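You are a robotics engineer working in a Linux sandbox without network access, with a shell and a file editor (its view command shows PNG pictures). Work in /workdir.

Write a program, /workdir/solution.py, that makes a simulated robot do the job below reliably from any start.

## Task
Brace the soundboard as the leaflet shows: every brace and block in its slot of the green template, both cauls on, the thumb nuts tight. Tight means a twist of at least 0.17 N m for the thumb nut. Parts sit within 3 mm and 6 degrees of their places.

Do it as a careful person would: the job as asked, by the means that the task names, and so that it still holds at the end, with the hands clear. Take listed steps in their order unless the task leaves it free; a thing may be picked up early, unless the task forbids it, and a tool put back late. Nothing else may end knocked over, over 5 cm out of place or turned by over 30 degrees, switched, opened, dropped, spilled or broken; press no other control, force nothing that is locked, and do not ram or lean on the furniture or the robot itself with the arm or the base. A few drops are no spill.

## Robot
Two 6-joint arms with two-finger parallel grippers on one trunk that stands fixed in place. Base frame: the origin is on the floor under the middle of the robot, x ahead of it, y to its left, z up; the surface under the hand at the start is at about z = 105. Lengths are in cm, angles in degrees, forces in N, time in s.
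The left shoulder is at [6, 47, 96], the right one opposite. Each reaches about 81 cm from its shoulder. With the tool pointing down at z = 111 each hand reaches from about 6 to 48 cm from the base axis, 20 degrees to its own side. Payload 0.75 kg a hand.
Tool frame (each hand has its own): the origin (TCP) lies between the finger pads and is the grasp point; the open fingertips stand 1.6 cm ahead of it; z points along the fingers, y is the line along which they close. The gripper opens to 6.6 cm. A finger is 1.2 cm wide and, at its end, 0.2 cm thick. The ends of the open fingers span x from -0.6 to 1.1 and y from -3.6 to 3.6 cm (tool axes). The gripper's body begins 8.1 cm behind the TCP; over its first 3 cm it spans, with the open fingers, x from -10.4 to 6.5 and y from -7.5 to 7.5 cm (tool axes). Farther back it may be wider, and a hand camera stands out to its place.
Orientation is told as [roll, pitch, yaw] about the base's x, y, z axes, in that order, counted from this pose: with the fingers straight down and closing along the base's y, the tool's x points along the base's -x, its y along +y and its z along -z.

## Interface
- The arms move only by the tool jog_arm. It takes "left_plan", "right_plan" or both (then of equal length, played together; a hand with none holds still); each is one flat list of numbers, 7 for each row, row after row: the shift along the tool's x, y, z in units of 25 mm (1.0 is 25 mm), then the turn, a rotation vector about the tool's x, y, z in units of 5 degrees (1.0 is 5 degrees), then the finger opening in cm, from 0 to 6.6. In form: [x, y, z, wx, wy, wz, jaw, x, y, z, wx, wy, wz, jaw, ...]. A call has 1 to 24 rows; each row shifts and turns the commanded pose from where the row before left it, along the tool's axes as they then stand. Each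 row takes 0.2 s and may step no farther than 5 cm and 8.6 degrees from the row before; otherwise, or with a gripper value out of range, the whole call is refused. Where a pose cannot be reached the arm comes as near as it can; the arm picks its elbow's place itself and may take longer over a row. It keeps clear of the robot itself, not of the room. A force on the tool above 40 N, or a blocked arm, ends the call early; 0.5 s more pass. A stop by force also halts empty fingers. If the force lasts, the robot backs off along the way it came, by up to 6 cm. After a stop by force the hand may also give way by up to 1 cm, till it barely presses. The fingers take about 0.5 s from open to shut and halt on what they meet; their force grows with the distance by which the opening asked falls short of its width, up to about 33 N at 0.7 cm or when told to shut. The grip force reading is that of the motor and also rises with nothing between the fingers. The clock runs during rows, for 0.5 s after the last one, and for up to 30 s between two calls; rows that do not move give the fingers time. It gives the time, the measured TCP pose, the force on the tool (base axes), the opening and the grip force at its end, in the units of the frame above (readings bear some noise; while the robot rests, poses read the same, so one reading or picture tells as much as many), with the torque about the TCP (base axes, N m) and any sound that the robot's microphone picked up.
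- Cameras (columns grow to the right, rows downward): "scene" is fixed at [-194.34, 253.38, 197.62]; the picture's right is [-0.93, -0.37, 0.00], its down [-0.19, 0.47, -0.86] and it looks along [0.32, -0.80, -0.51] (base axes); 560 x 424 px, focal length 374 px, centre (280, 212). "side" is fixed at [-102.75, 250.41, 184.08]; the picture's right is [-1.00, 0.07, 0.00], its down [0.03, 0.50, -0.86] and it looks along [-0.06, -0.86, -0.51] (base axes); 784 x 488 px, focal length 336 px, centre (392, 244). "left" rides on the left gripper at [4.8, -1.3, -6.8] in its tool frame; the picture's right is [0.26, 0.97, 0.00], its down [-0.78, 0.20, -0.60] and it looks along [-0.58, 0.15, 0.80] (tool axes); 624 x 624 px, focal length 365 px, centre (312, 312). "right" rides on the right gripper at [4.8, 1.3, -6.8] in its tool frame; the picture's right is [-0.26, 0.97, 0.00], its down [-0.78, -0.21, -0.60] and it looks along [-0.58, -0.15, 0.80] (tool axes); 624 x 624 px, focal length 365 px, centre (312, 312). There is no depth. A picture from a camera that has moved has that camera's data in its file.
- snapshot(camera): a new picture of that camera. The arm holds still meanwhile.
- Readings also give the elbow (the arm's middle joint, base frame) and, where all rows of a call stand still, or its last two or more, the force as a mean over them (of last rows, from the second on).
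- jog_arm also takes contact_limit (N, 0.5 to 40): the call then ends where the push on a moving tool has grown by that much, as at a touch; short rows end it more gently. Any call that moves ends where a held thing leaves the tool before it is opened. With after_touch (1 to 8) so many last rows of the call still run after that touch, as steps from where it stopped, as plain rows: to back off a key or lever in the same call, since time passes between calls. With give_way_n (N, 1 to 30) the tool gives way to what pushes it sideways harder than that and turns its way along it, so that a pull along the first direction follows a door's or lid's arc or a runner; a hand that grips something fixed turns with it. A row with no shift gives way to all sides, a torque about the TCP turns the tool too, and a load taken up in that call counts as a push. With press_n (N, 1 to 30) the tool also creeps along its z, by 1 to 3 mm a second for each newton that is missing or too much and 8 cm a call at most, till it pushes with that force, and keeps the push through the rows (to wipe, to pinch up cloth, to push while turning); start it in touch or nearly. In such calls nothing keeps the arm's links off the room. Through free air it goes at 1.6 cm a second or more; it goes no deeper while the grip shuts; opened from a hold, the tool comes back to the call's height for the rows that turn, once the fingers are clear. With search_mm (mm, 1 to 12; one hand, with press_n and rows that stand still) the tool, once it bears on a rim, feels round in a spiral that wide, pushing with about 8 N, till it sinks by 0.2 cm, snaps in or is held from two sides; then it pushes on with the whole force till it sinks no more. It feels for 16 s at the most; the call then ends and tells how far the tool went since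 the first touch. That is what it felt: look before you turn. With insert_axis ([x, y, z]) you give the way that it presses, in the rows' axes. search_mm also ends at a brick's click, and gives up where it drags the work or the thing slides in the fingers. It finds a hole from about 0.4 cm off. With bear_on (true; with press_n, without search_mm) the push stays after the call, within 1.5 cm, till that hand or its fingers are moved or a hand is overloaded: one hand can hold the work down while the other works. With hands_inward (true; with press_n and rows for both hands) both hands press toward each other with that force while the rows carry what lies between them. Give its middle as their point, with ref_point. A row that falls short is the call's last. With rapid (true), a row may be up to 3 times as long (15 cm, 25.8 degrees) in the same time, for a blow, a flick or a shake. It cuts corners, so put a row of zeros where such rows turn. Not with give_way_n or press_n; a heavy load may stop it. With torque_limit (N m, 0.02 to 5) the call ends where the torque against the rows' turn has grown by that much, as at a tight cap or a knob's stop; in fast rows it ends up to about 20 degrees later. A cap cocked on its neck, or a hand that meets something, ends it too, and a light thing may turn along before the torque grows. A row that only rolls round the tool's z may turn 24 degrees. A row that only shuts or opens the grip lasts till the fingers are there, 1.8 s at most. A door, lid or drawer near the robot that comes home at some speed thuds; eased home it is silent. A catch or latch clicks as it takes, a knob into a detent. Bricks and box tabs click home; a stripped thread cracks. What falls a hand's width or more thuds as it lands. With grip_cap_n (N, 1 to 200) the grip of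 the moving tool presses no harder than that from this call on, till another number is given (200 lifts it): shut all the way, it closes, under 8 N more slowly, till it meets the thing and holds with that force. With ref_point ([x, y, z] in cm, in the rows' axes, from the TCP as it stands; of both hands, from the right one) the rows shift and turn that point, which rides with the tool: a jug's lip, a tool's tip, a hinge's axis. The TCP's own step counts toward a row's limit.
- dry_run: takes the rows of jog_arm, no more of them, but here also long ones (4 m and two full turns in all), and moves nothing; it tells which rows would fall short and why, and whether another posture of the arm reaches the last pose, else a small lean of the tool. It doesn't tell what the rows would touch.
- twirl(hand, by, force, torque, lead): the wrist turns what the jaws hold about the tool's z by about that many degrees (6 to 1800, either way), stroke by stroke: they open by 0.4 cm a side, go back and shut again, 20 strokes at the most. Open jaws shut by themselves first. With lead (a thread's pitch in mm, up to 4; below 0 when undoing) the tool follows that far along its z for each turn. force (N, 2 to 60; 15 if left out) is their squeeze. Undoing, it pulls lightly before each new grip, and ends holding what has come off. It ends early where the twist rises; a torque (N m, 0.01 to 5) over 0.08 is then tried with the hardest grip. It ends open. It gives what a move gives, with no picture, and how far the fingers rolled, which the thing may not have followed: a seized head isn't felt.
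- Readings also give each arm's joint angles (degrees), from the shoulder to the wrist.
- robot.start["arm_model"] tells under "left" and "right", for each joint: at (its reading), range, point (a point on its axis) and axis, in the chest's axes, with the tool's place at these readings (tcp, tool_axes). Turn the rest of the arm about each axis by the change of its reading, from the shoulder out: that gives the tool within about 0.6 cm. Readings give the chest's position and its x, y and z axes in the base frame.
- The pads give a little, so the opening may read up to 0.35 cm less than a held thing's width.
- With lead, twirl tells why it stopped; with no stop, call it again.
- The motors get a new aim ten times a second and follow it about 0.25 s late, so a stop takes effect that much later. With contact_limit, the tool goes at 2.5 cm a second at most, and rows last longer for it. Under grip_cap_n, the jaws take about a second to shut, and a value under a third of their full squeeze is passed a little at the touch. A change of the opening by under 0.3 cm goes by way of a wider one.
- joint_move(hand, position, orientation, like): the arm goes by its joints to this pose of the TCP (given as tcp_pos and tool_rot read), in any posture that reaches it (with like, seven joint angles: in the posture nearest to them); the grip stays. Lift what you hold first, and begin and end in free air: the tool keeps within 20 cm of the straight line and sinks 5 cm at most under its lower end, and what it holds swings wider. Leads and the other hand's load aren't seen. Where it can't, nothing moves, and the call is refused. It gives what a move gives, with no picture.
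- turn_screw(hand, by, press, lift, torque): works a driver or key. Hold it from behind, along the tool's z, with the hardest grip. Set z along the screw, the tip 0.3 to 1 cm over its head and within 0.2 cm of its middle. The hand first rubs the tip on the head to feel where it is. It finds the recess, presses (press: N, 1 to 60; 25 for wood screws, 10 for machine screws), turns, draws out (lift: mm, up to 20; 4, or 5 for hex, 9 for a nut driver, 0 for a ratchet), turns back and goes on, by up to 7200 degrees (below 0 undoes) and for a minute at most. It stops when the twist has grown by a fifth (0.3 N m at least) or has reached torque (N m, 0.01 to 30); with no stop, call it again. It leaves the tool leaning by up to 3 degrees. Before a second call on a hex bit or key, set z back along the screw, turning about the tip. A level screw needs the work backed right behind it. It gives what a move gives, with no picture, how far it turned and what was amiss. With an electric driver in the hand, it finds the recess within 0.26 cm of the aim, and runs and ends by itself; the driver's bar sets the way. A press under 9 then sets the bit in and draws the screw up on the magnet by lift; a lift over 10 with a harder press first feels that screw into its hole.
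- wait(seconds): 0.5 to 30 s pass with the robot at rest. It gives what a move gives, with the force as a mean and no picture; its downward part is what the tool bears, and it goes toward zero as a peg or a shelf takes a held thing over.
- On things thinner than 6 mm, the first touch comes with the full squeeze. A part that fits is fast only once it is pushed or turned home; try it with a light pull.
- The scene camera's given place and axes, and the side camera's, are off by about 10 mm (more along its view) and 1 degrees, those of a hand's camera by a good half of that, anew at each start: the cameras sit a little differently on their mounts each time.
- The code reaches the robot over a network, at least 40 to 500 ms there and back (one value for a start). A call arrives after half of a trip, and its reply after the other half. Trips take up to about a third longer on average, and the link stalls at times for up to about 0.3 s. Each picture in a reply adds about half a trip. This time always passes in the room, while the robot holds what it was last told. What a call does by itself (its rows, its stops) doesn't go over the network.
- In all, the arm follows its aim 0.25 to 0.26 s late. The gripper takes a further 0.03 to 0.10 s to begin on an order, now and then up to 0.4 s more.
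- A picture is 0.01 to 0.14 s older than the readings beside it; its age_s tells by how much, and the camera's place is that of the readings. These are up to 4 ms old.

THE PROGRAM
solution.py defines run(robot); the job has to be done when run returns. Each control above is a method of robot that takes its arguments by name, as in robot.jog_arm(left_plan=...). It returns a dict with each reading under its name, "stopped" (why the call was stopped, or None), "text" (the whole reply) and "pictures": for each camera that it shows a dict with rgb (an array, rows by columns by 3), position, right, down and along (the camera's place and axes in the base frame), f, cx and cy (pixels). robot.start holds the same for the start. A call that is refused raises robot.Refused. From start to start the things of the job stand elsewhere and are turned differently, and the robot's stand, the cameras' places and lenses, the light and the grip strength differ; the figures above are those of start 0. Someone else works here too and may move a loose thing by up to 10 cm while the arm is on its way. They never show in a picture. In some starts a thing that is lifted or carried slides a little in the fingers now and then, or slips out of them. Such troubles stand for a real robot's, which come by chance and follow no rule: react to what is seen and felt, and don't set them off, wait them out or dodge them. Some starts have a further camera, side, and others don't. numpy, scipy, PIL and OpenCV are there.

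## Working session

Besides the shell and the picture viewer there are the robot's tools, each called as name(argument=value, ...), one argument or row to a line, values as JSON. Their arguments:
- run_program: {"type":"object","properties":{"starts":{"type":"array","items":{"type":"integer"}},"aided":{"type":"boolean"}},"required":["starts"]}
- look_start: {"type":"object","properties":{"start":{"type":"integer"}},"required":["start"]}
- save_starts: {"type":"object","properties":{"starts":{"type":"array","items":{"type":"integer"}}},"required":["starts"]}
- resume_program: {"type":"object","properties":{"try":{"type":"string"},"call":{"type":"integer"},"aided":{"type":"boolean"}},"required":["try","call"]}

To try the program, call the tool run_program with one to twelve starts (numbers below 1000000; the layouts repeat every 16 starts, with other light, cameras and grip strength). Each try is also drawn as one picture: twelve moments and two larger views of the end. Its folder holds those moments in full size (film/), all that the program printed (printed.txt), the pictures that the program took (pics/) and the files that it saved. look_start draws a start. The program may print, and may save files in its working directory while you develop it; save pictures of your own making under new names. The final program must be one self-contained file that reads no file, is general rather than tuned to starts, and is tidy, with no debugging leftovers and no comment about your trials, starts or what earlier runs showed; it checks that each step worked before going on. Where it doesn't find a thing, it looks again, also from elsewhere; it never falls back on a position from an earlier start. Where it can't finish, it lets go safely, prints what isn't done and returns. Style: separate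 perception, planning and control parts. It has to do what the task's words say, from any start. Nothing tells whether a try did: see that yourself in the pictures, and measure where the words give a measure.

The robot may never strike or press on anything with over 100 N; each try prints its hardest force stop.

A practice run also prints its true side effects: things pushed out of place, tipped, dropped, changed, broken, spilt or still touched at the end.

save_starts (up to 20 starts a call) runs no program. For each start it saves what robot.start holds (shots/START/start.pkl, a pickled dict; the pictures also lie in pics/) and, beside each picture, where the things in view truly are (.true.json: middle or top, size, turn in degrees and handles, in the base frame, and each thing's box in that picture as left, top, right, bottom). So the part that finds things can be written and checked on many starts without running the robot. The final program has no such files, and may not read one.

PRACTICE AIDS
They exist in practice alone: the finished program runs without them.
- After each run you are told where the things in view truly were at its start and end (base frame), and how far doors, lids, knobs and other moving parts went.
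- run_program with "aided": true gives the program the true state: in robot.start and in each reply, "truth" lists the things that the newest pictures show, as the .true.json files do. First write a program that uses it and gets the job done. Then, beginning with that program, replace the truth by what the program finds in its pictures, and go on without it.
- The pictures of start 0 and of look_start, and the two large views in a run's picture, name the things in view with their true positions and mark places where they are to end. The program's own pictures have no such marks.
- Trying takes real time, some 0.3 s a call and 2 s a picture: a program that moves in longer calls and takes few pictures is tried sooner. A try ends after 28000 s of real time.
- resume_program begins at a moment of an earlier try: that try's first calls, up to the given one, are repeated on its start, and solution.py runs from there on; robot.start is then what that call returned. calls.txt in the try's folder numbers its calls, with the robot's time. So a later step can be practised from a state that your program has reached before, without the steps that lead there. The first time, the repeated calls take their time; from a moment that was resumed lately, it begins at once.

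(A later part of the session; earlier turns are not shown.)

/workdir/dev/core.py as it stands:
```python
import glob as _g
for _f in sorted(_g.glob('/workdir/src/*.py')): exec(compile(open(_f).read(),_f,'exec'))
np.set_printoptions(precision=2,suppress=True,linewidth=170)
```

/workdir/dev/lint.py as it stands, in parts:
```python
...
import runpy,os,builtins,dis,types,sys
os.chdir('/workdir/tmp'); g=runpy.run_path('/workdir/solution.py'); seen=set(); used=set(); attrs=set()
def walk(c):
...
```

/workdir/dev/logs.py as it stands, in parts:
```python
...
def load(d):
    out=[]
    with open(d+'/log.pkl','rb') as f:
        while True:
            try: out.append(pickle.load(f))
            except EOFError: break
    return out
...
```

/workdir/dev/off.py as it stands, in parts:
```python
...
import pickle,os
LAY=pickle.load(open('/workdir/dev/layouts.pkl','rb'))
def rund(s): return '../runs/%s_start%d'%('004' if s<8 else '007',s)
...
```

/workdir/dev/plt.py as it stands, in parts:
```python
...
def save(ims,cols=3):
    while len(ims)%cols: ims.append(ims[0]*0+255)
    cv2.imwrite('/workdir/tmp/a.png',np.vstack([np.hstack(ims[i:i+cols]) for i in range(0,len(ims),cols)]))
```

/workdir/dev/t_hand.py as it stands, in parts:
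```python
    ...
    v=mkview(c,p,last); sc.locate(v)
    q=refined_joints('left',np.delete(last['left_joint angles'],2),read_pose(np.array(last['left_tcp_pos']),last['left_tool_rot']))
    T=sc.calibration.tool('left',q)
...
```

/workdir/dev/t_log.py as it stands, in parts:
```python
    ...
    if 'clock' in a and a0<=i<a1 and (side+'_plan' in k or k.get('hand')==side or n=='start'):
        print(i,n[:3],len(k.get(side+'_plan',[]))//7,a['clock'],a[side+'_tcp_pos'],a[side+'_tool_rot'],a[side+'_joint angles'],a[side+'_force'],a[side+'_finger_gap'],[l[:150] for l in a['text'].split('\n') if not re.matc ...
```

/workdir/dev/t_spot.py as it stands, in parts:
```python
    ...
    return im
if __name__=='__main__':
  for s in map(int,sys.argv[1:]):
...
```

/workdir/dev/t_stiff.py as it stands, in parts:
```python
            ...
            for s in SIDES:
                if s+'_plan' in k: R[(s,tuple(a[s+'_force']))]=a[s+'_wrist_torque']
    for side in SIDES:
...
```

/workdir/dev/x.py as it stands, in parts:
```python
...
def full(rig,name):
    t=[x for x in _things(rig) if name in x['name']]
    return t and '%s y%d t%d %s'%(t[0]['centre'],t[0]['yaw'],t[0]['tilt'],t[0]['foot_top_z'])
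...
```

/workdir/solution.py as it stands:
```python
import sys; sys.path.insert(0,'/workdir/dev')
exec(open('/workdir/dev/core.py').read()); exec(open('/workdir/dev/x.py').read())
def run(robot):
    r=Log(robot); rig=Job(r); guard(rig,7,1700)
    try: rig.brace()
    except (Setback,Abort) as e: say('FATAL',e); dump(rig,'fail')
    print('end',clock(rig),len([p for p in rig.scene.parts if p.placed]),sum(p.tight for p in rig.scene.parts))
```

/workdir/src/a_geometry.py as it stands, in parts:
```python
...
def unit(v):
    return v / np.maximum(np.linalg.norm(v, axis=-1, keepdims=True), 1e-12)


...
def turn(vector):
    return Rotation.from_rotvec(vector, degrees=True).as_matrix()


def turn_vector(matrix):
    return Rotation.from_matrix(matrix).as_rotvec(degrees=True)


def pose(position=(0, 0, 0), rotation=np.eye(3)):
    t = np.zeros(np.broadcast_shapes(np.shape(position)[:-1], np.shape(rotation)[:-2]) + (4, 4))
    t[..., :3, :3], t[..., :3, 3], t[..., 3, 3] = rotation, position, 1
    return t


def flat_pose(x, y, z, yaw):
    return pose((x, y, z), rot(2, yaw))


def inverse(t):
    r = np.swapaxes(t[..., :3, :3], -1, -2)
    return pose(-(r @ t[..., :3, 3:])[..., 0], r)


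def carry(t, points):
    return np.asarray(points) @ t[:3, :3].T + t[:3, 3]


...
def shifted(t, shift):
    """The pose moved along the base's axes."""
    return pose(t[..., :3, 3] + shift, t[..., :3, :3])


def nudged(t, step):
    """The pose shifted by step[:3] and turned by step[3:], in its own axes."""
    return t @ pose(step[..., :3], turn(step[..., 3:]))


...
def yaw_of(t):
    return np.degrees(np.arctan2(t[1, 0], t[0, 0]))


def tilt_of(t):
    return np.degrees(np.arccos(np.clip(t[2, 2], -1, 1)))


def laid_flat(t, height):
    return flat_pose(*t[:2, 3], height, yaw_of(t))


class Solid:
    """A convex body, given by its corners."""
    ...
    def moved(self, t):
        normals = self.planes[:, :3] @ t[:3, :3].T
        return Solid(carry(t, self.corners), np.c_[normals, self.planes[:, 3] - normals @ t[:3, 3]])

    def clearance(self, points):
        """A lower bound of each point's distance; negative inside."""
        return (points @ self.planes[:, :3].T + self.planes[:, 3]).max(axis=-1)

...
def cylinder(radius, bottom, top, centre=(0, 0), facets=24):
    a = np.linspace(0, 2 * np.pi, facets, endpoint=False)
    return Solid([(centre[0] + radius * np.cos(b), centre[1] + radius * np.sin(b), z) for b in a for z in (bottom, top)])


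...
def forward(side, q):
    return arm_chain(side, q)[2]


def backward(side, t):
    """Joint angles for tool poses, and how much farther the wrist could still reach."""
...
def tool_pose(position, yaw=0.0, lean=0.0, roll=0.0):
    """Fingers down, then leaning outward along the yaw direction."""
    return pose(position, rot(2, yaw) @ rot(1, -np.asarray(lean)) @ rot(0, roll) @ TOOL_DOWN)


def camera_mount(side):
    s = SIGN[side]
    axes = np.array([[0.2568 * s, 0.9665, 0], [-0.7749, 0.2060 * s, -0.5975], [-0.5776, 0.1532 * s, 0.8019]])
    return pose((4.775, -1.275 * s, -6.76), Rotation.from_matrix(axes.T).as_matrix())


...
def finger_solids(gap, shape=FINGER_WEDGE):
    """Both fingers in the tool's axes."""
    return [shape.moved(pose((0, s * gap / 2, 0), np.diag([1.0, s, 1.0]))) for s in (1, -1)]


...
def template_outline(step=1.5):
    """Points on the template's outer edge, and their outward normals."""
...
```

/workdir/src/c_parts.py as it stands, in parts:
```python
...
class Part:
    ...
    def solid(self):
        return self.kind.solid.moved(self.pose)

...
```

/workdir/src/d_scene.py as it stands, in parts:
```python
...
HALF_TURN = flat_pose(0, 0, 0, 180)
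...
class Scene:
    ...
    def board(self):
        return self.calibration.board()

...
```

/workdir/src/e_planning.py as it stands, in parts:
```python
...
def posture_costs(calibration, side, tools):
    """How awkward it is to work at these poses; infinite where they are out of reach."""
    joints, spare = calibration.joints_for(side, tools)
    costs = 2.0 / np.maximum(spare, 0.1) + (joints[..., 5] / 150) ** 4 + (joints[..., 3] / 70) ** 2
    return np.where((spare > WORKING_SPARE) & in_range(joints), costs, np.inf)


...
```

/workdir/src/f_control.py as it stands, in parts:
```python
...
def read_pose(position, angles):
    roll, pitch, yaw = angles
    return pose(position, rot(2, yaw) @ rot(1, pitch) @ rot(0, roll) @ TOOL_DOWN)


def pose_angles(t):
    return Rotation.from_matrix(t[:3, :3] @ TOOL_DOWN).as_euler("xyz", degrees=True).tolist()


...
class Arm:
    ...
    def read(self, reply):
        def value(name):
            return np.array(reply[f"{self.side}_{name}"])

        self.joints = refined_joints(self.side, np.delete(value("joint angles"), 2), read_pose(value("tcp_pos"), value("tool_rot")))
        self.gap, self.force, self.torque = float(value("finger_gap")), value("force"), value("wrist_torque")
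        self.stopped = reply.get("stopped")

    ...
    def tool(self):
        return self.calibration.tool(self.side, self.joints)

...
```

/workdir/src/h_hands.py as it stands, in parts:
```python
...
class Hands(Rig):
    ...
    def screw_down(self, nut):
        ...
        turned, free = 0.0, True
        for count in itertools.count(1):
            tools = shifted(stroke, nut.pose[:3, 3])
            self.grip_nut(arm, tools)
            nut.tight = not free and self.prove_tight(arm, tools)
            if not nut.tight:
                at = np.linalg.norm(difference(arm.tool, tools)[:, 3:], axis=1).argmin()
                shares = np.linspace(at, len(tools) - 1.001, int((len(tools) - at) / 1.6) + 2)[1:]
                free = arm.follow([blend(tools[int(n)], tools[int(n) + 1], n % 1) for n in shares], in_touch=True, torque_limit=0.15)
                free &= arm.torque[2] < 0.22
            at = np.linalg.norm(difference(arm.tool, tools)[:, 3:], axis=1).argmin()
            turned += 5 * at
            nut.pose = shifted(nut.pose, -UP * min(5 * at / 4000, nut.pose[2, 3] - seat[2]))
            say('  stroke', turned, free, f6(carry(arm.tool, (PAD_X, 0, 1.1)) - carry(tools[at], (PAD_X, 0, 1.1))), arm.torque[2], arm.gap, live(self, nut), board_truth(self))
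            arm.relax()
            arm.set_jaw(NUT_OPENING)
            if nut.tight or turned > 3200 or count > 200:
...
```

run_program(
  starts=[16,18,22,24],
  aided=true,
)

```text
start 16: the program crashed; ended at 10 s after 7 calls; force stops 0; side effects: none; picture: runs/028_start16/film.png
truly, at the start (base frame, cm): lower cross brace middle [47.8, 35.2, 80.8], turned -3.0 degrees; upper cross brace middle [48.3, 38.6, 80.8], turned -1.0 degrees; long tone bar middle [45.5, 61.2, 80.6], turned -46.0 degrees; short tone bar middle [50.5, 47.2, 80.6], turned -120.0 degrees; shoulder bar middle [70.7, 51.8, 80.8], turned -65.0 degrees; finger brace middle [33.4, 32.3, 80.6], turned 0.0 degrees; short brace middle [37.1, 55.8, 80.6], turned -110.0 degrees; finger brace middle [41.9, 46.2, 80.6], turned -20.0 degrees; short brace middle [51.3, 31.6, 80.6], turned -9.0 degrees; neck block middle [56.5, -46.7, 83.0], turned -179.0 degrees; tail block middle [40.1, -46.1, 83.2], turned -122.0 degrees; walnut caul middle [51.1, -19.4, 80.7], turned 4.0 degrees; walnut caul middle [47.9, -28.0, 80.7], turned 1.0 degrees; thumb nut middle [49.3, -41.4, 80.7], turned -39.0 degrees; bracing board middle [50.0, 7.0, 83.3], turned -90.0 degrees
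truly, at the end (base frame, cm): lower cross brace middle [47.8, 35.2, 80.8], turned -3.0 degrees; upper cross brace middle [48.3, 38.6, 80.8], turned -1.0 degrees; short tone bar middle [50.5, 47.2, 80.6], turned -120.0 degrees; shoulder bar middle [70.7, 51.8, 80.8], turned -65.0 degrees; finger brace middle [33.4, 32.3, 80.6], turned 0.0 degrees; short brace middle [62.1, -40.6, 80.6], turned -129.0 degrees; finger brace middle [41.9, 46.2, 80.6], turned -20.0 degrees; short brace middle [51.3, 31.6, 80.6], turned -9.0 degrees; short brace middle [43.7, -35.3, 80.6], turned -48.0 degrees; neck block middle [56.5, -46.7, 83.0], turned -179.0 degrees; tail block middle [40.1, -46.1, 83.2], turned -122.0 degrees; walnut caul middle [51.1, -19.4, 80.7], turned 4.0 degrees; walnut caul middle [47.9, -28.0, 80.7], turned 1.0 degrees; thumb nut middle [49.3, -41.4, 80.7], turned -39.0 degrees; thumb nut middle [74.8, -27.2, 80.7], turned -55.0 degrees; thumb nut middle [68.3, -27.1, 80.7], turned -145.0 degrees
Traceback (most recent call last):
  File "solution.py", line 5, in run
    try: rig.brace()
         ~~~~~~~~~^^
  File "/workdir/src/i_job.py", line 159, in brace
    self.take_stock()
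    ~~~~~~~~~~~~~~~^^
  File "/workdir/src/i_job.py", line 152, in take_stock
    self.find_board()
    ~~~~~~~~~~~~~~~^^
  File "/workdir/src/g_rig.py", line 89, in find_board
    scene.learn_board(view)
    ~~~~~~~~~~~~~~~~~^^^^^^
  File "/workdir/src/d_scene.py", line 72, in learn_board
    say('  board', sighting and f6(difference(inverse(self.board) @ view.camera, sighting.camera)), 'rough' * rough)
                                                                                                    ~~~~~~~~^~~~~~~
TypeError: can't multiply sequence by non-int of type 'numpy.bool'

start 18: the program crashed; ended at 13 s after 7 calls; force stops 0; side effects: none; picture: runs/028_start18/film.png
truly, at the start (base frame, cm): lower cross brace middle [57.1, 47.1, 80.8], turned 159.0 degrees; upper cross brace middle [49.6, 31.8, 80.8], turned -1.0 degrees; long tone bar middle [32.3, 38.4, 80.6], turned 99.0 degrees; short tone bar middle [41.9, 36.5, 80.6], turned -164.0 degrees; shoulder bar middle [55.9, 23.2, 80.8], turned 6.0 degrees; finger brace middle [72.2, 30.0, 80.6], turned -135.0 degrees; short brace middle [72.3, 25.3, 80.6], turned -173.0 degrees; finger brace middle [39.2, 43.9, 80.6], turned -157.0 degrees; short brace middle [35.4, 26.1, 80.6], turned -43.0 degrees; short brace middle [59.9, -49.7, 80.6], turned 3.0 degrees; neck block middle [46.2, -58.3, 83.0], turned 116.0 degrees; tail block middle [51.6, -46.3, 83.2], turned 83.0 degrees; walnut caul middle [48.8, -31.1, 80.7], turned -2.0 degrees; walnut caul middle [47.9, -36.3, 80.7], turned 3.0 degrees; thumb nut middle [38.0, -50.3, 80.7], turned 44.0 degrees; bracing board middle [50.0, -3.0, 83.3], turned -90.0 degrees
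truly, at the end (base frame, cm): lower cross brace middle [57.1, 47.1, 80.8], turned 159.0 degrees; upper cross brace middle [49.6, 31.8, 80.8], turned -1.0 degrees; long tone bar middle [32.3, 38.4, 80.6], turned 99.0 degrees; short tone bar middle [41.9, 36.5, 80.6], turned -164.0 degrees; shoulder bar middle [55.9, 23.2, 80.8], turned 6.0 degrees; short brace middle [67.6, -46.7, 80.6], turned 23.0 degrees; finger brace middle [39.2, 43.9, 80.6], turned -157.0 degrees; short brace middle [35.4, 26.1, 80.6], turned -43.0 degrees; short brace middle [59.9, -49.7, 80.6], turned 3.0 degrees; neck block middle [46.2, -58.3, 83.0], turned 116.0 degrees; tail block middle [51.6, -46.3, 83.2], turned 83.0 degrees; walnut caul middle [48.8, -31.1, 80.7], turned -2.0 degrees; walnut caul middle [47.9, -36.3, 80.7], turned 3.0 degrees; thumb nut middle [56.5, -41.3, 80.7], turned 70.0 degrees; thumb nut middle [65.2, -42.5, 80.7], turned 97.0 degrees; thumb nut middle [51.9, -51.4, 80.7], turned 58.0 degrees
Traceback (most recent call last):
  File "solution.py", line 5, in run
    try: rig.brace()
         ~~~~~~~~~^^
  File "/workdir/src/i_job.py", line 159, in brace
    self.take_stock()
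    ~~~~~~~~~~~~~~~^^
  File "/workdir/src/i_job.py", line 152, in take_stock
    self.find_board()
    ~~~~~~~~~~~~~~~^^
  File "/workdir/src/g_rig.py", line 89, in find_board
    scene.learn_board(view)
    ~~~~~~~~~~~~~~~~~^^^^^^
  File "/workdir/src/d_scene.py", line 72, in learn_board
    say('  board', sighting and f6(difference(inverse(self.board) @ view.camera, sighting.camera)), 'rough' * rough)
                                                                                                    ~~~~~~~~^~~~~~~
TypeError: can't multiply sequence by non-int of type 'numpy.bool'

start 22: the program crashed; ended at 12 s after 7 calls; force stops 0; side effects: none; picture: runs/028_start22/film.png
truly, at the start (base frame, cm): lower cross brace middle [65.9, 34.0, 80.8], turned 172.0 degrees; upper cross brace middle [53.3, 39.4, 80.8], turned -1.0 degrees; long tone bar middle [53.8, 51.3, 80.6], turned -14.0 degrees; short tone bar middle [78.7, 44.9, 80.6], turned -123.0 degrees; shoulder bar middle [48.4, 43.5, 80.8], turned 3.0 degrees; short brace middle [69.9, 54.5, 80.6], turned -135.0 degrees; finger brace middle [47.2, 58.6, 80.6], turned 146.0 degrees; short brace middle [37.7, 55.3, 80.6], turned -40.0 degrees; neck block middle [38.1, -39.2, 83.0], turned 155.0 degrees; tail block middle [73.6, -48.1, 83.2], turned -161.0 degrees; walnut caul middle [54.2, -19.2, 80.7], turned -2.0 degrees; walnut caul middle [55.2, -24.3, 80.7], turned 1.0 degrees; thumb nut middle [37.5, -28.6, 80.7], turned -177.0 degrees; thumb nut middle [64.5, -30.0, 80.7], turned -146.0 degrees; thumb nut middle [76.7, -31.3, 80.7], turned -132.0 degrees; bracing board middle [55.0, 7.0, 83.3], turned -90.0 degrees
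truly, at the end (base frame, cm): lower cross brace middle [65.9, 34.0, 80.8], turned 172.0 degrees; upper cross brace middle [53.3, 39.4, 80.8], turned -1.0 degrees; long tone bar middle [53.8, 51.3, 80.6], turned -14.0 degrees; shoulder bar middle [48.4, 43.5, 80.8], turned 3.0 degrees; short brace middle [54.0, -49.0, 80.6], turned 161.0 degrees; short brace middle [51.7, -42.2, 80.6], turned 133.0 degrees; neck block middle [38.1, -39.2, 83.0], turned 155.0 degrees; tail block middle [73.6, -48.1, 83.2], turned -161.0 degrees; walnut caul middle [54.2, -19.2, 80.7], turned -2.0 degrees; walnut caul middle [55.2, -24.3, 80.7], turned 1.0 degrees; thumb nut middle [49.5, -33.1, 80.7], turned 28.0 degrees; thumb nut middle [37.5, -28.6, 80.7], turned -177.0 degrees; thumb nut middle [64.5, -30.0, 80.7], turned -146.0 degrees; thumb nut middle [76.7, -31.3, 80.7], turned -132.0 degrees; bracing board middle [55.0, 7.0, 83.3], turned -90.0 degrees
Traceback (most recent call last):
  File "solution.py", line 5, in run
    try: rig.brace()
         ~~~~~~~~~^^
  File "/workdir/src/i_job.py", line 159, in brace
    self.take_stock()
    ~~~~~~~~~~~~~~~^^
  File "/workdir/src/i_job.py", line 152, in take_stock
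    self.find_board()
    ~~~~~~~~~~~~~~~^^
  File "/workdir/src/g_rig.py", line 89, in find_board
    scene.learn_board(view)
    ~~~~~~~~~~~~~~~~~^^^^^^
  File "/workdir/src/d_scene.py", line 72, in learn_board
    say('  board', sighting and f6(difference(inverse(self.board) @ view.camera, sighting.camera)), 'rough' * rough)
                                                                                                    ~~~~~~~~^~~~~~~
TypeError: can't multiply sequence by non-int of type 'numpy.bool'

start 24: the program crashed; ended at 11 s after 7 calls; force stops 0; side effects: none; picture: runs/028_start24/film.png
truly, at the start (base frame, cm): lower cross brace middle [53.7, 33.3, 80.8], turned 6.0 degrees; upper cross brace middle [66.5, 57.6, 80.8], turned 166.0 degrees; long tone bar middle [38.5, 60.5, 80.6], turned 44.0 degrees; short tone bar middle [50.1, 49.0, 80.6], turned -11.0 degrees; shoulder bar middle [45.9, 44.8, 80.8], turned -3.0 degrees; finger brace middle [33.6, 47.6, 80.6], turned -74.0 degrees; short brace middle [63.8, 42.4, 80.6], turned -61.0 degrees; short brace middle [69.1, -36.4, 80.6], turned -160.0 degrees; finger brace middle [52.3, 41.2, 80.6], turned -2.0 degrees; short brace middle [75.0, 37.5, 80.6], turned -84.0 degrees; short brace middle [77.6, -34.8, 80.6], turned 161.0 degrees; neck block middle [51.2, -35.2, 83.0], turned -99.0 degrees; tail block middle [35.4, -30.4, 83.2], turned 50.0 degrees; walnut caul middle [50.0, -18.6, 80.7], turned -1.0 degrees; walnut caul middle [61.3, -26.0, 80.7], turned 10.0 degrees; thumb nut middle [30.5, -19.7, 80.7], turned 75.0 degrees
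truly, at the end (base frame, cm): lower cross brace middle [53.7, 33.3, 80.8], turned 6.0 degrees; upper cross brace middle [66.5, 57.6, 80.8], turned 166.0 degrees; long tone bar middle [38.5, 60.5, 80.6], turned 44.0 degrees; short tone bar middle [50.1, 49.0, 80.6], turned -11.0 degrees; shoulder bar middle [45.9, 44.8, 80.8], turned -3.0 degrees; short brace middle [63.8, 42.4, 80.6], turned -61.0 degrees; short brace middle [69.1, -36.4, 80.6], turned -160.0 degrees; finger brace middle [52.3, 41.2, 80.6], turned -2.0 degrees; short brace middle [77.6, -34.8, 80.6], turned 161.0 degrees; neck block middle [51.2, -35.2, 83.0], turned -99.0 degrees; tail block middle [35.4, -30.4, 83.2], turned 50.0 degrees; walnut caul middle [50.0, -18.6, 80.7], turned -1.0 degrees; walnut caul middle [61.3, -26.0, 80.7], turned 10.0 degrees; thumb nut middle [30.5, -19.7, 80.7], turned 75.0 degrees; thumb nut middle [32.4, -40.5, 80.7], turned 92.0 degrees; thumb nut middle [36.1, -51.2, 80.7], turned 34.0 degrees
Traceback (most recent call last):
  File "solution.py", line 5, in run
    try: rig.brace()
         ~~~~~~~~~^^
  File "/workdir/src/i_job.py", line 159, in brace
    self.take_stock()
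    ~~~~~~~~~~~~~~~^^
  File "/workdir/src/i_job.py", line 152, in take_stock
    self.find_board()
    ~~~~~~~~~~~~~~~^^
  File "/workdir/src/g_rig.py", line 89, in find_board
    scene.learn_board(view)
    ~~~~~~~~~~~~~~~~~^^^^^^
  File "/workdir/src/d_scene.py", line 72, in learn_board
    say('  board', sighting and f6(difference(inverse(self.board) @ view.camera, sighting.camera)), 'rough' * rough)
                                                                                                    ~~~~~~~~^~~~~~~
TypeError: can't multiply sequence by non-int of type 'numpy.bool'
```

```bash
cd /workdir/dev && sed -i "s/'rough' \* rough/'rough' * int(rough)/" ../src/d_scene.py && cat > mock.py <<'E'
"""offline stand-in for the robot: python mock.py LAYOUT [trouble...]; runs solution.py in tmp/mockN"""
import sys,os,pickle,runpy,time,types
import numpy as np, cv2
sys.path.insert(0,'/workdir/dev')
exec(open('/workdir/dev/core.py').read())
LAY=pickle.load(open('/workdir/dev/layouts.pkl','rb'))
COL={'brace':(205,180,160),'block':(140,88,78),'caul':(92,66,60),'nut':(150,122,45)}
def faces(s):
    out=[]
    for p in s.planes:
        c=s.corners[np.abs(s.corners@p[:3]+p[3])<1e-3]
        if len(c)>=3: out.append((p[:3],c))
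    return out
_g=np.mgrid[-25:25:.025,-25:25:.025].transpose(1,2,0)+.0125
_f='/workdir/tmp/mocktex.npy'
if not os.path.exists(_f):
    o=np.zeros((2000,2000),'u1'); cv2.fillPoly(o,[np.round((template_outline(.3)[0][:,::-1]+25)*40-.5).astype('i4')],1)
    gr=(o>0)&(np.linalg.norm(_g-SOUND_HOLE[:2],axis=-1)>SOUND_HOLE[2])
    for k,x,y,a in SLOTS: gr&=(np.abs((_g-(x,y))@rot(2,a)[:2,:2])>(np.array(k.size[:2])+(SLOT_PLAY[::-1] if k.family=='block' else SLOT_PLAY))/2).any(-1)
    np.save(_f,gr+2*cv2.dilate(o,cv2.getStructuringElement(2,(57,57))))
TEX=np.load(_f)
class Refused(Exception): pass
class Mock:
    Refused=Refused
    def __init__(s,lay,troubles=()):
        T=LAY[lay]; b=[t for t in T if t['name']=='bracing board']; c=b[0]['centre'] if b else [50,2]
        s.board=flat_pose(c[0],c[1]+.5,0,0); s.home=s.board.copy(); s.parts=[]; s.t=0; s.troubles=list(troubles); s.rng=np.random.default_rng(lay); s.picks=0
        for t in T:
            k=[k for k in KINDS if k.name in t['name']]
            if k: s.parts.append(types.SimpleNamespace(kind=k[0],pose=flat_pose(*t['centre'][:2],80,t['yaw']+90*(k[0].family=='block')),slot=None,angle=0))
        if sum(p.kind is NUT for p in s.parts)<4: s.parts.append(types.SimpleNamespace(kind=NUT,pose=flat_pose(*{2:(52,-51),5:(47,-44),10:(44,-49),12:(31,-44)}[lay],80,0),slot=None,angle=0))
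        s.cmd={'left':tool_pose((37.6,25.85,104.75)),'right':tool_pose((37,-65.9,108.4))}
        s.tool=dict(s.cmd); s.gap={k:6.6 for k in SIDES}; s.held={k:None for k in SIDES}; s.tz={k:0. for k in SIDES}
        s.aim={k:backward(k,s.cmd[k])[0] for k in SIDES}; s.rising={k:np.zeros(6,bool) for k in SIDES}; s.start=s.reply()
    def truth(s):
        return [dict(name=p.kind.name,centre=carry(p.pose,(0,0,p.kind.size[2]/2)).round(1).tolist(),yaw=round(yaw_of(p.pose)),tilt=round(tilt_of(p.pose)),foot_top_z=[round(p.pose[2,3],1),0]) for p in s.parts]+[dict(name='bracing board',centre=s.board[:3,3].round(1).tolist(),yaw=round(yaw_of(s.board)),tilt=0,foot_top_z=[80,0])]
    def reply(s,stopped=None,text=''):
        r=dict(clock=round(s.t,1),stopped=stopped,text=text,pictures={},truth=s.truth())
        for k in SIDES:
            r.update({k+'_tcp_pos':s.tool[k][:3,3].round(2).tolist(),k+'_tool_rot':np.round(pose_angles(s.tool[k]),1).tolist(),k+'_force':[0,0,0],k+'_wrist_torque':[0,0,s.tz[k]+.05],
              k+'_finger_gap':s.gap[k],k+'_joint angles':np.insert(backward(k,s.tool[k])[0],2,0).round(1).tolist()})
        return r
    def support(s,p,T):
        for n,(k,G) in enumerate(PLACES):
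            G=s.board@G
            if k is p.kind and all(q.slot!=n for q in s.parts if q is not p) and np.linalg.norm(G[:2,3]-T[:2,3])<(.12 if k is NUT else .25) and (k is NUT or abs(G[:3,0]@T[:3,0])>.99) and (not k.notch or G[:3,0]@T[:3,0]>0): return G[2,3]+.53*(k is NUT),n
        L=carry(inverse(s.board),T[:3,3])
        if p.kind in(NUT,CAUL) and min(abs(L[1]+2),abs(L[1]+14.2))<1 and abs(abs(L[0])-13.8*(p.kind is NUT))<1: return 86.5,None
        if abs(L[0])<16.8 and abs(L[1]+.5)<22.5: return (83.95 if p.kind is UPPER_CROSS and np.hypot(L[0]-1.6,L[1]+.4)<1.5 else 82.7),None
        return 80,None
    def go(s,k,cmd,jaw,o):
        q,spare=backward(k,cmd); text=''
        if spare<0: text='out of reach'; cmd=forward(k,q)
        s.cmd[k]=cmd; ch=q-s.aim[k]; s.aim[k]=q; s.rising[k]=np.where(abs(ch)>.005,ch>0,s.rising[k])
        a=types.SimpleNamespace(side=k,rising=np.ones(6,bool),trim=0); lo=Arm.lag(a,q); a.rising=~a.rising; hi=Arm.lag(a,q)
        old=s.tool[k]; T=forward(k,np.clip(backward(k,old)[0],q+lo,q+hi)); h=s.held[k]; stop=None; s.tz[k]=0
        if h and jaw>s.gap[k]+.1:
            if h[0]=='part': s.drop(h[1],True)
            s.held[k]=h=None
        if h and h[0]=='part':
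            p=h[1]; P=T@h[2]
            if p.slot is not None and P[2,3]<p.z0+.3: G=s.board@PLACES[p.slot][1]; T=shifted(T,(G[:3,3]-P[:3,3])*(1,1,0)); P=T@h[2]
            else: p.slot=None
            z,n=s.support(p,P)
            if P[2,3]<z+.2 and n is not None: p.slot=n; p.z0=z
            if P[2,3]<z: T=shifted(T,UP*(z-P[2,3])+(old[:3,3]-T[:3,3])*(.7,.7,0)*(n is None))
            p.pose=T@h[2]
            if 'slip%d'%s.picks in s.troubles and np.linalg.norm(p.pose[:2,3]-h[3])>6:
                s.troubles.remove('slip%d'%s.picks); s.drop(p,False); s.held[k]=None; s.gap[k]=0.; stop='the held thing left the tool'
        elif h and h[0]=='board':
            d=(T[:3,3]-old[:3,3])*(1,1,0); s.board=shifted(s.board,d)
            for p in s.parts:
                if p.pose[2,3]>81.5: p.pose=shifted(p.pose,d)
        elif h and h[0]=='nut':
            p=h[1]; p.angle-=turn_vector(T[:3,:3]@old[:3,:3].T)[2]; s.tz[k]=max(0,p.angle-2180)*.02
            p.pose=shifted(s.board@PLACES[p.slot][1],UP*.53*max(0,1-p.angle/2180))
            if s.tz[k]>o.get('torque_limit',9): stop='torque'
        s.tool[k]=T
        if not s.held[k]:
            if jaw<s.gap[k]-.1: s.grasp(k,jaw)
            else: s.gap[k]=jaw
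        return stop,text
    def drop(s,p,gently):
        z,n=s.support(p,p.pose); p.slot=n if gently else None
        if p.slot is None: p.pose=laid_flat(p.pose,z)
        else: G=s.board@PLACES[n][1]; p.pose=shifted(G if G[:3,0]@p.pose[:3,0]>0 else G@HALF_TURN,UP*(z-G[2,3]))
    def grasp(s,k,jaw):
        T=s.tool[k]; line=carry(T,np.c_[np.full(41,PAD_X),np.linspace(-1,1,41)*s.gap[k]/2,np.full(41,1.3)]); s.gap[k]=jaw
        for p in s.parts:
            if p.kind.solid.moved(p.pose).clearance(line).min()<0:
                y=np.abs(T[:3,1]@p.pose[:3,0])>.8 and p.kind.family=='block'; s.gap[k]=p.kind.size[0 if y else 1]-.12
                if p.slot is not None and p.kind is NUT: s.held[k]=('nut',p)
                elif p.slot is not None and p.kind is CAUL: s.held[k]=('board',)
                else:
                    H=inverse(T)@p.pose; ax=0 if y else 1
                    if p.kind is not NUT:
                        v=H[:3,ax]*np.sign(H[1,ax]); c=carry(inverse(H),(PAD_X,0,1.3)); c[ax]=0
                        H=pose((PAD_X,0,1.3),turn(np.degrees(np.arcsin(np.linalg.norm(np.cross(v,(0,1,0)))))*unit(np.cross(v,(0,1,0))))@H[:3,:3])@pose(-c)
                    s.picks+=1; p.z0=p.pose[2,3]; s.held[k]=('part',p,H,p.pose[:2,3].copy())
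                return
        if min(x.moved(s.board).clearance(line).min() for x in STUD_SOLIDS)<0: s.gap[k]=1.48; s.held[k]=('board',)
    def jog_arm(s,left_plan=None,right_plan=None,**o):
        k='left' if left_plan else 'right'; R=np.reshape(left_plan or right_plan,(-1,7)); m=3 if o.get('rapid') else 1; text=''
        if len(R)>24 or (np.linalg.norm(R[:,:3],axis=1)>2*m).any() or (np.linalg.norm(R[:,3:6],axis=1)*5>8.6*m).any() or (R[:,6]<0).any() or (R[:,6]>6.6).any() or not np.isfinite(R).all(): raise Refused('bad rows')
        for r in R:
            s.t+=.2; stop,t=s.go(k,nudged(s.cmd[k],r[:6]*np.repeat([2.5,5],3)),r[6],o); text+=t
            if stop: break
            tip=carry(s.tool[k],(0,0,1.6))
            if 'move%d'%s.picks in s.troubles and not s.held[k] and tip[2]<86:
                for p in [p for p in s.parts if p.pose[2,3]<81 and np.linalg.norm(p.pose[:3,3]-tip)<6][:1]:
                    for _ in range(99):
                        P=shifted(p.pose,rot(2,s.rng.uniform(0,360))[:,0]*s.rng.uniform(4,10)); pts=carry(P,PART_SKIN[p.kind])
                        if (carry(inverse(s.home),pts)[:,0]>-20).all() and min(x.clearance(pts).min() for x in [BOARD_SOLID.moved(s.board)]+[q.kind.solid.moved(q.pose) for q in s.parts if q is not p])>1: p.pose=P; s.troubles.remove('move%d'%s.picks); break
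        s.t+=.8; return s.reply(stop,text)
    def joint_move(s,hand,position,orientation,like):
        s.go(hand,read_pose(position,orientation),0 if s.held[hand] else s.gap[hand],{}); s.t+=1; return s.reply()
    def snapshot(s,camera):
        C=s.tool[camera]@camera_mount(camera); e=C[:3,3]; N=624; f=365.
        u,v=np.meshgrid(np.arange(N,dtype='f4')+.5,np.arange(N,dtype='f4')+.5); D=np.dstack([(u-312)/f,(v-312)/f,u*0+1])@C[:3,:3].T.astype('f4')
        def at(z,B):
            t=(z-e[2])/np.minimum(D[...,2],-1e-3); return (e[:2]-B[:2,3]+D[...,:2]*t[...,None])@B[:2,:2]
        im=np.zeros((N,N,3),'u1')+np.uint8((120,120,125)); P=at(80,s.home); im[(abs(P[...,0]-8.7)<30)&(abs(P[...,1]+.5)<62.5)]=(155,108,66)
        def put(z,col,test): im[test(at(z,s.board))]=col
        def tex(P): I=np.clip((P+25)*40,0,1999).astype(int); return TEX[I[...,0],I[...,1]]
        for z,c in((80.5,(70,50,35)),(81.2,(70,50,35)),(82,(120,86,64))): put(z,c,lambda P:(abs(P[...,0])<16.8)&(abs(P[...,1]+.5)<22.5))
        put(82.35,(200,188,172),lambda P:tex(P)>=2)
        for z in(82.35,82.5): put(z,(48,98,80),lambda P:tex(P)%2==1)
        put(82.7,(58,118,96),lambda P:tex(P)%2==1)
        B=[(x.moved(s.board),(190,190,195),0) for x in STUD_SOLIDS]
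        for p in s.parts:
            k=p.kind; lo=.35*(p.slot is not None and p.slot<13 and not any(h and h[0]=='part' and h[1] is p for h in s.held.values())); c=k.solid.corners.copy(); c[:,2]=np.maximum(c[:,2],lo)
            if k.family in('brace','caul'): c[c[:,2]>.5,2]-=.1
            B.append((Solid(c).moved(p.pose),COL[k.family],p))
        B.sort(key=lambda b:(round(b[0].corners[:,2].min()*1.2),-np.linalg.norm(b[0].corners.mean(0)-e)))
        B+=[(x.moved(s.tool[camera]),(30,30,33),0) for sh in(FINGER_WEDGE,FINGER_ROOT) for x in finger_solids(s.gap[camera],sh)]
        def poly(c,col):
            L=(c-e)@C[:3,:3]
            if L[:,2].max()>.3: cv2.fillConvexPoly(im,cv2.convexHull(np.round((np.clip(312+f*L[:,:2]/np.maximum(L[:,2:],.05),-9000,9000)-.5)*16).astype('i4')),[float(x) for x in col],8,4)
        for S,col,p in B:
            if p and ((S.corners-e)@C[:3,2]).min()<.5: continue
            for n,c in faces(S):
                if n@(e-c[0])>0: poly(c,np.array(col)*(.78+.22*n[2]+.06*n[0]))
            if p:
                k=p.kind; h=k.size[2]-.1*(k is not NUT); ring=cylinder(1,0,1).corners[::2]
                for x,r in {NUT:[(0,.32)],CAUL:[(13.8,.4),(-13.8,.4)]}.get(k,[]): poly(carry(p.pose,ring*r+(x,0,h)),(45,32,28))
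                if k is LOWER_CROSS: poly(carry(p.pose,np.array([(k.notch+a,b,h) for a in(-.48,.48) for b in(-.45,.45)])),(140,120,105))
                if k is UPPER_CROSS: y=.45*np.sign(carry(inverse(p.pose),e)[1]); poly(carry(p.pose,np.array([(k.notch+a,y,b) for a in(-.48,.48) for b in(0,.8)])),(80,60,50))
        im=np.clip(cv2.GaussianBlur(im.astype('f4'),(0,0),.8)+s.rng.normal(0,1,im.shape),0,255).astype('u1'); s.t+=.3; cv2.imwrite('last.png',im[:,:,::-1])
        return dict(text='',truth=s.truth(),pictures={camera:dict(rgb=im,position=e.tolist(),right=C[:3,0].tolist(),down=C[:3,1].tolist(),along=C[:3,2].tolist(),f=f,cx=312,cy=312)})
if __name__=='__main__':
    lay=int(sys.argv[1]); d='/workdir/tmp/mock%d'%lay; os.system('rm -rf %s; mkdir -p %s'%(d,d)); os.chdir(d); m=Mock(lay,sys.argv[2:]); t=time.time()
    try: runpy.run_path(os.environ.get('SOL','/workdir/solution.py'))['run'](m)
    finally: print('mock',lay,'%.0fs real'%(time.time()-t),'clock %.0f'%m.t,'unplaced',[p.kind.name for p in m.parts if p.slot is None],'nuts',[round(p.angle) for p in m.parts if p.kind is NUT],'board',(m.board-m.home)[:2,3].round(1),m.troubles)
E
timeout 500 python mock.py 0 2>&1 | tail -12 | cut -c1-220; grep -vE "board|pic|hover|sway|work|hold|track|drag|stroke|inplace" ../tmp/mock0/notes.txt | tail -30 | cut -c1-150
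```

```text
end 1201.7 14 0
mock 0 195s real clock 1202 unplaced ['caul', 'thumb nut', 'thumb nut', 'thumb nut', 'thumb nut'] nuts [0, 0, 0, 0] board [-5.3 -0. ] []
closer ['caul'] 80.40 -52.70 80.00 5.0
 carry caul 47.85 -27.84 80.70 r(u0 l35) t 1017.8
SETBACK the caul isn't where it was 1020.7
DUMP s6 call 618 clock 1020.7
closer ['caul'] 48.65 -28.05 80.00 15.0
closer ['caul'] 64.19 11.54 80.00 15.0
closer ['caul'] 82.52 40.11 80.00 9.12409161059213
closer ['caul'] 63.30 23.90 80.00 5.93192065026751
closer ['caul'] 63.30 -10.10 80.00 5.0
closer ['caul'] 63.30 -4.60 80.00 5.0
closer ['caul'] 80.40 -52.70 80.00 5.0
 carry caul 47.84 -27.89 80.70 r(u-6 l20) t 1076.1
  confirm 0.11 TRUE foot 83.9 tilt 0
DUMP p13 call 676 clock 1108.4
closer ['caul'] 64.19 11.54 80.00 15.0
closer ['caul'] 82.52 40.11 80.00 9.12409161059213
closer ['caul'] 63.30 24.90 80.00 5.0
closer ['caul'] 63.30 -13.10 80.00 5.0
closer ['caul'] 80.40 -52.70 80.00 5.0
SETBACK no caul is in reach 1152.3
DUMP s7 call 708 clock 1152.3
closer ['caul'] 64.19 11.54 80.00 15.0
closer ['caul'] 82.52 40.11 80.00 9.12409161059213
closer ['caul'] 63.30 24.40 80.00 5.43656805548793
closer ['caul'] 63.30 -13.10 80.00 5.0
closer ['caul'] 80.40 -52.70 80.00 5.0
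SETBACK no caul is in reach 1201.7
DUMP s8 call 742 clock 1201.7
FATAL too many setbacks
DUMP fail call 742 clock 1201.7
```

```bash
cd /workdir/dev && grep -E "SETB|track None|closer" -B1 ../tmp/mock0/notes.txt | grep -vE "board|pic|^--" | head -24 | cut -c1-150; python - <<'E'
import mock,pickle
from mock import *
os.chdir('/workdir/tmp'); m=Mock(0); m.tool['right']=tool_pose((33,-25,108),0,-10); a=m.snapshot('right')['pictures']['right']['rgb']
m.tool['left']=tool_pose((40,20,100),0,0); b=m.snapshot('left')['pictures']['left']['rgb']
cv2.imwrite('a.png',np.hstack([a,b])[::-1,::-1,::-1])
E
```

```text
  track ('0.41 0.25 1.20', '0.10 0.23 0.97', '0.05')
SETBACK the caul isn't where it was 640.0
closer ['caul'] 48.52 -28.00 80.00 15.0
closer ['caul'] 41.97 45.97 80.00 5.08478822082602
closer ['caul'] 51.07 31.57 80.00 5.0
closer ['caul'] 65.60 10.40 80.00 5.0
closer ['caul'] 55.40 -44.60 80.00 5.0
  track ('0.64 0.33 0.78', '0.10 0.23 0.98', '0.06')
SETBACK the caul isn't where it was 693.3
closer ['caul'] 64.21 12.15 80.00 15.0
closer ['caul'] 48.65 -28.03 80.00 15.0
closer ['caul'] 82.51 39.98 80.00 8.995907249924667
closer ['caul'] 63.30 -10.10 80.00 5.0
closer ['caul'] 63.30 4.90 80.00 5.0
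  track ('0.45 0.29 -0.96', '0.08 0.01 0.13', '0.12')
SETBACK the caul isn't where it was 824.3
closer ['caul'] 63.60 9.73 80.00 15.0
closer ['caul'] 82.56 39.24 80.00 10.26208600738022
closer ['caul'] 63.30 15.40 80.00 14.410076550932317
closer ['caul'] 53.65 -19.60 80.00 5.0
closer ['caul'] 63.30 -7.60 80.00 5.0
closer ['caul'] 80.40 -52.70 80.00 5.0
closer ['caul'] 64.19 11.54 80.00 15.0
closer ['caul'] 82.52 40.11 80.00 9.12409161059213
```

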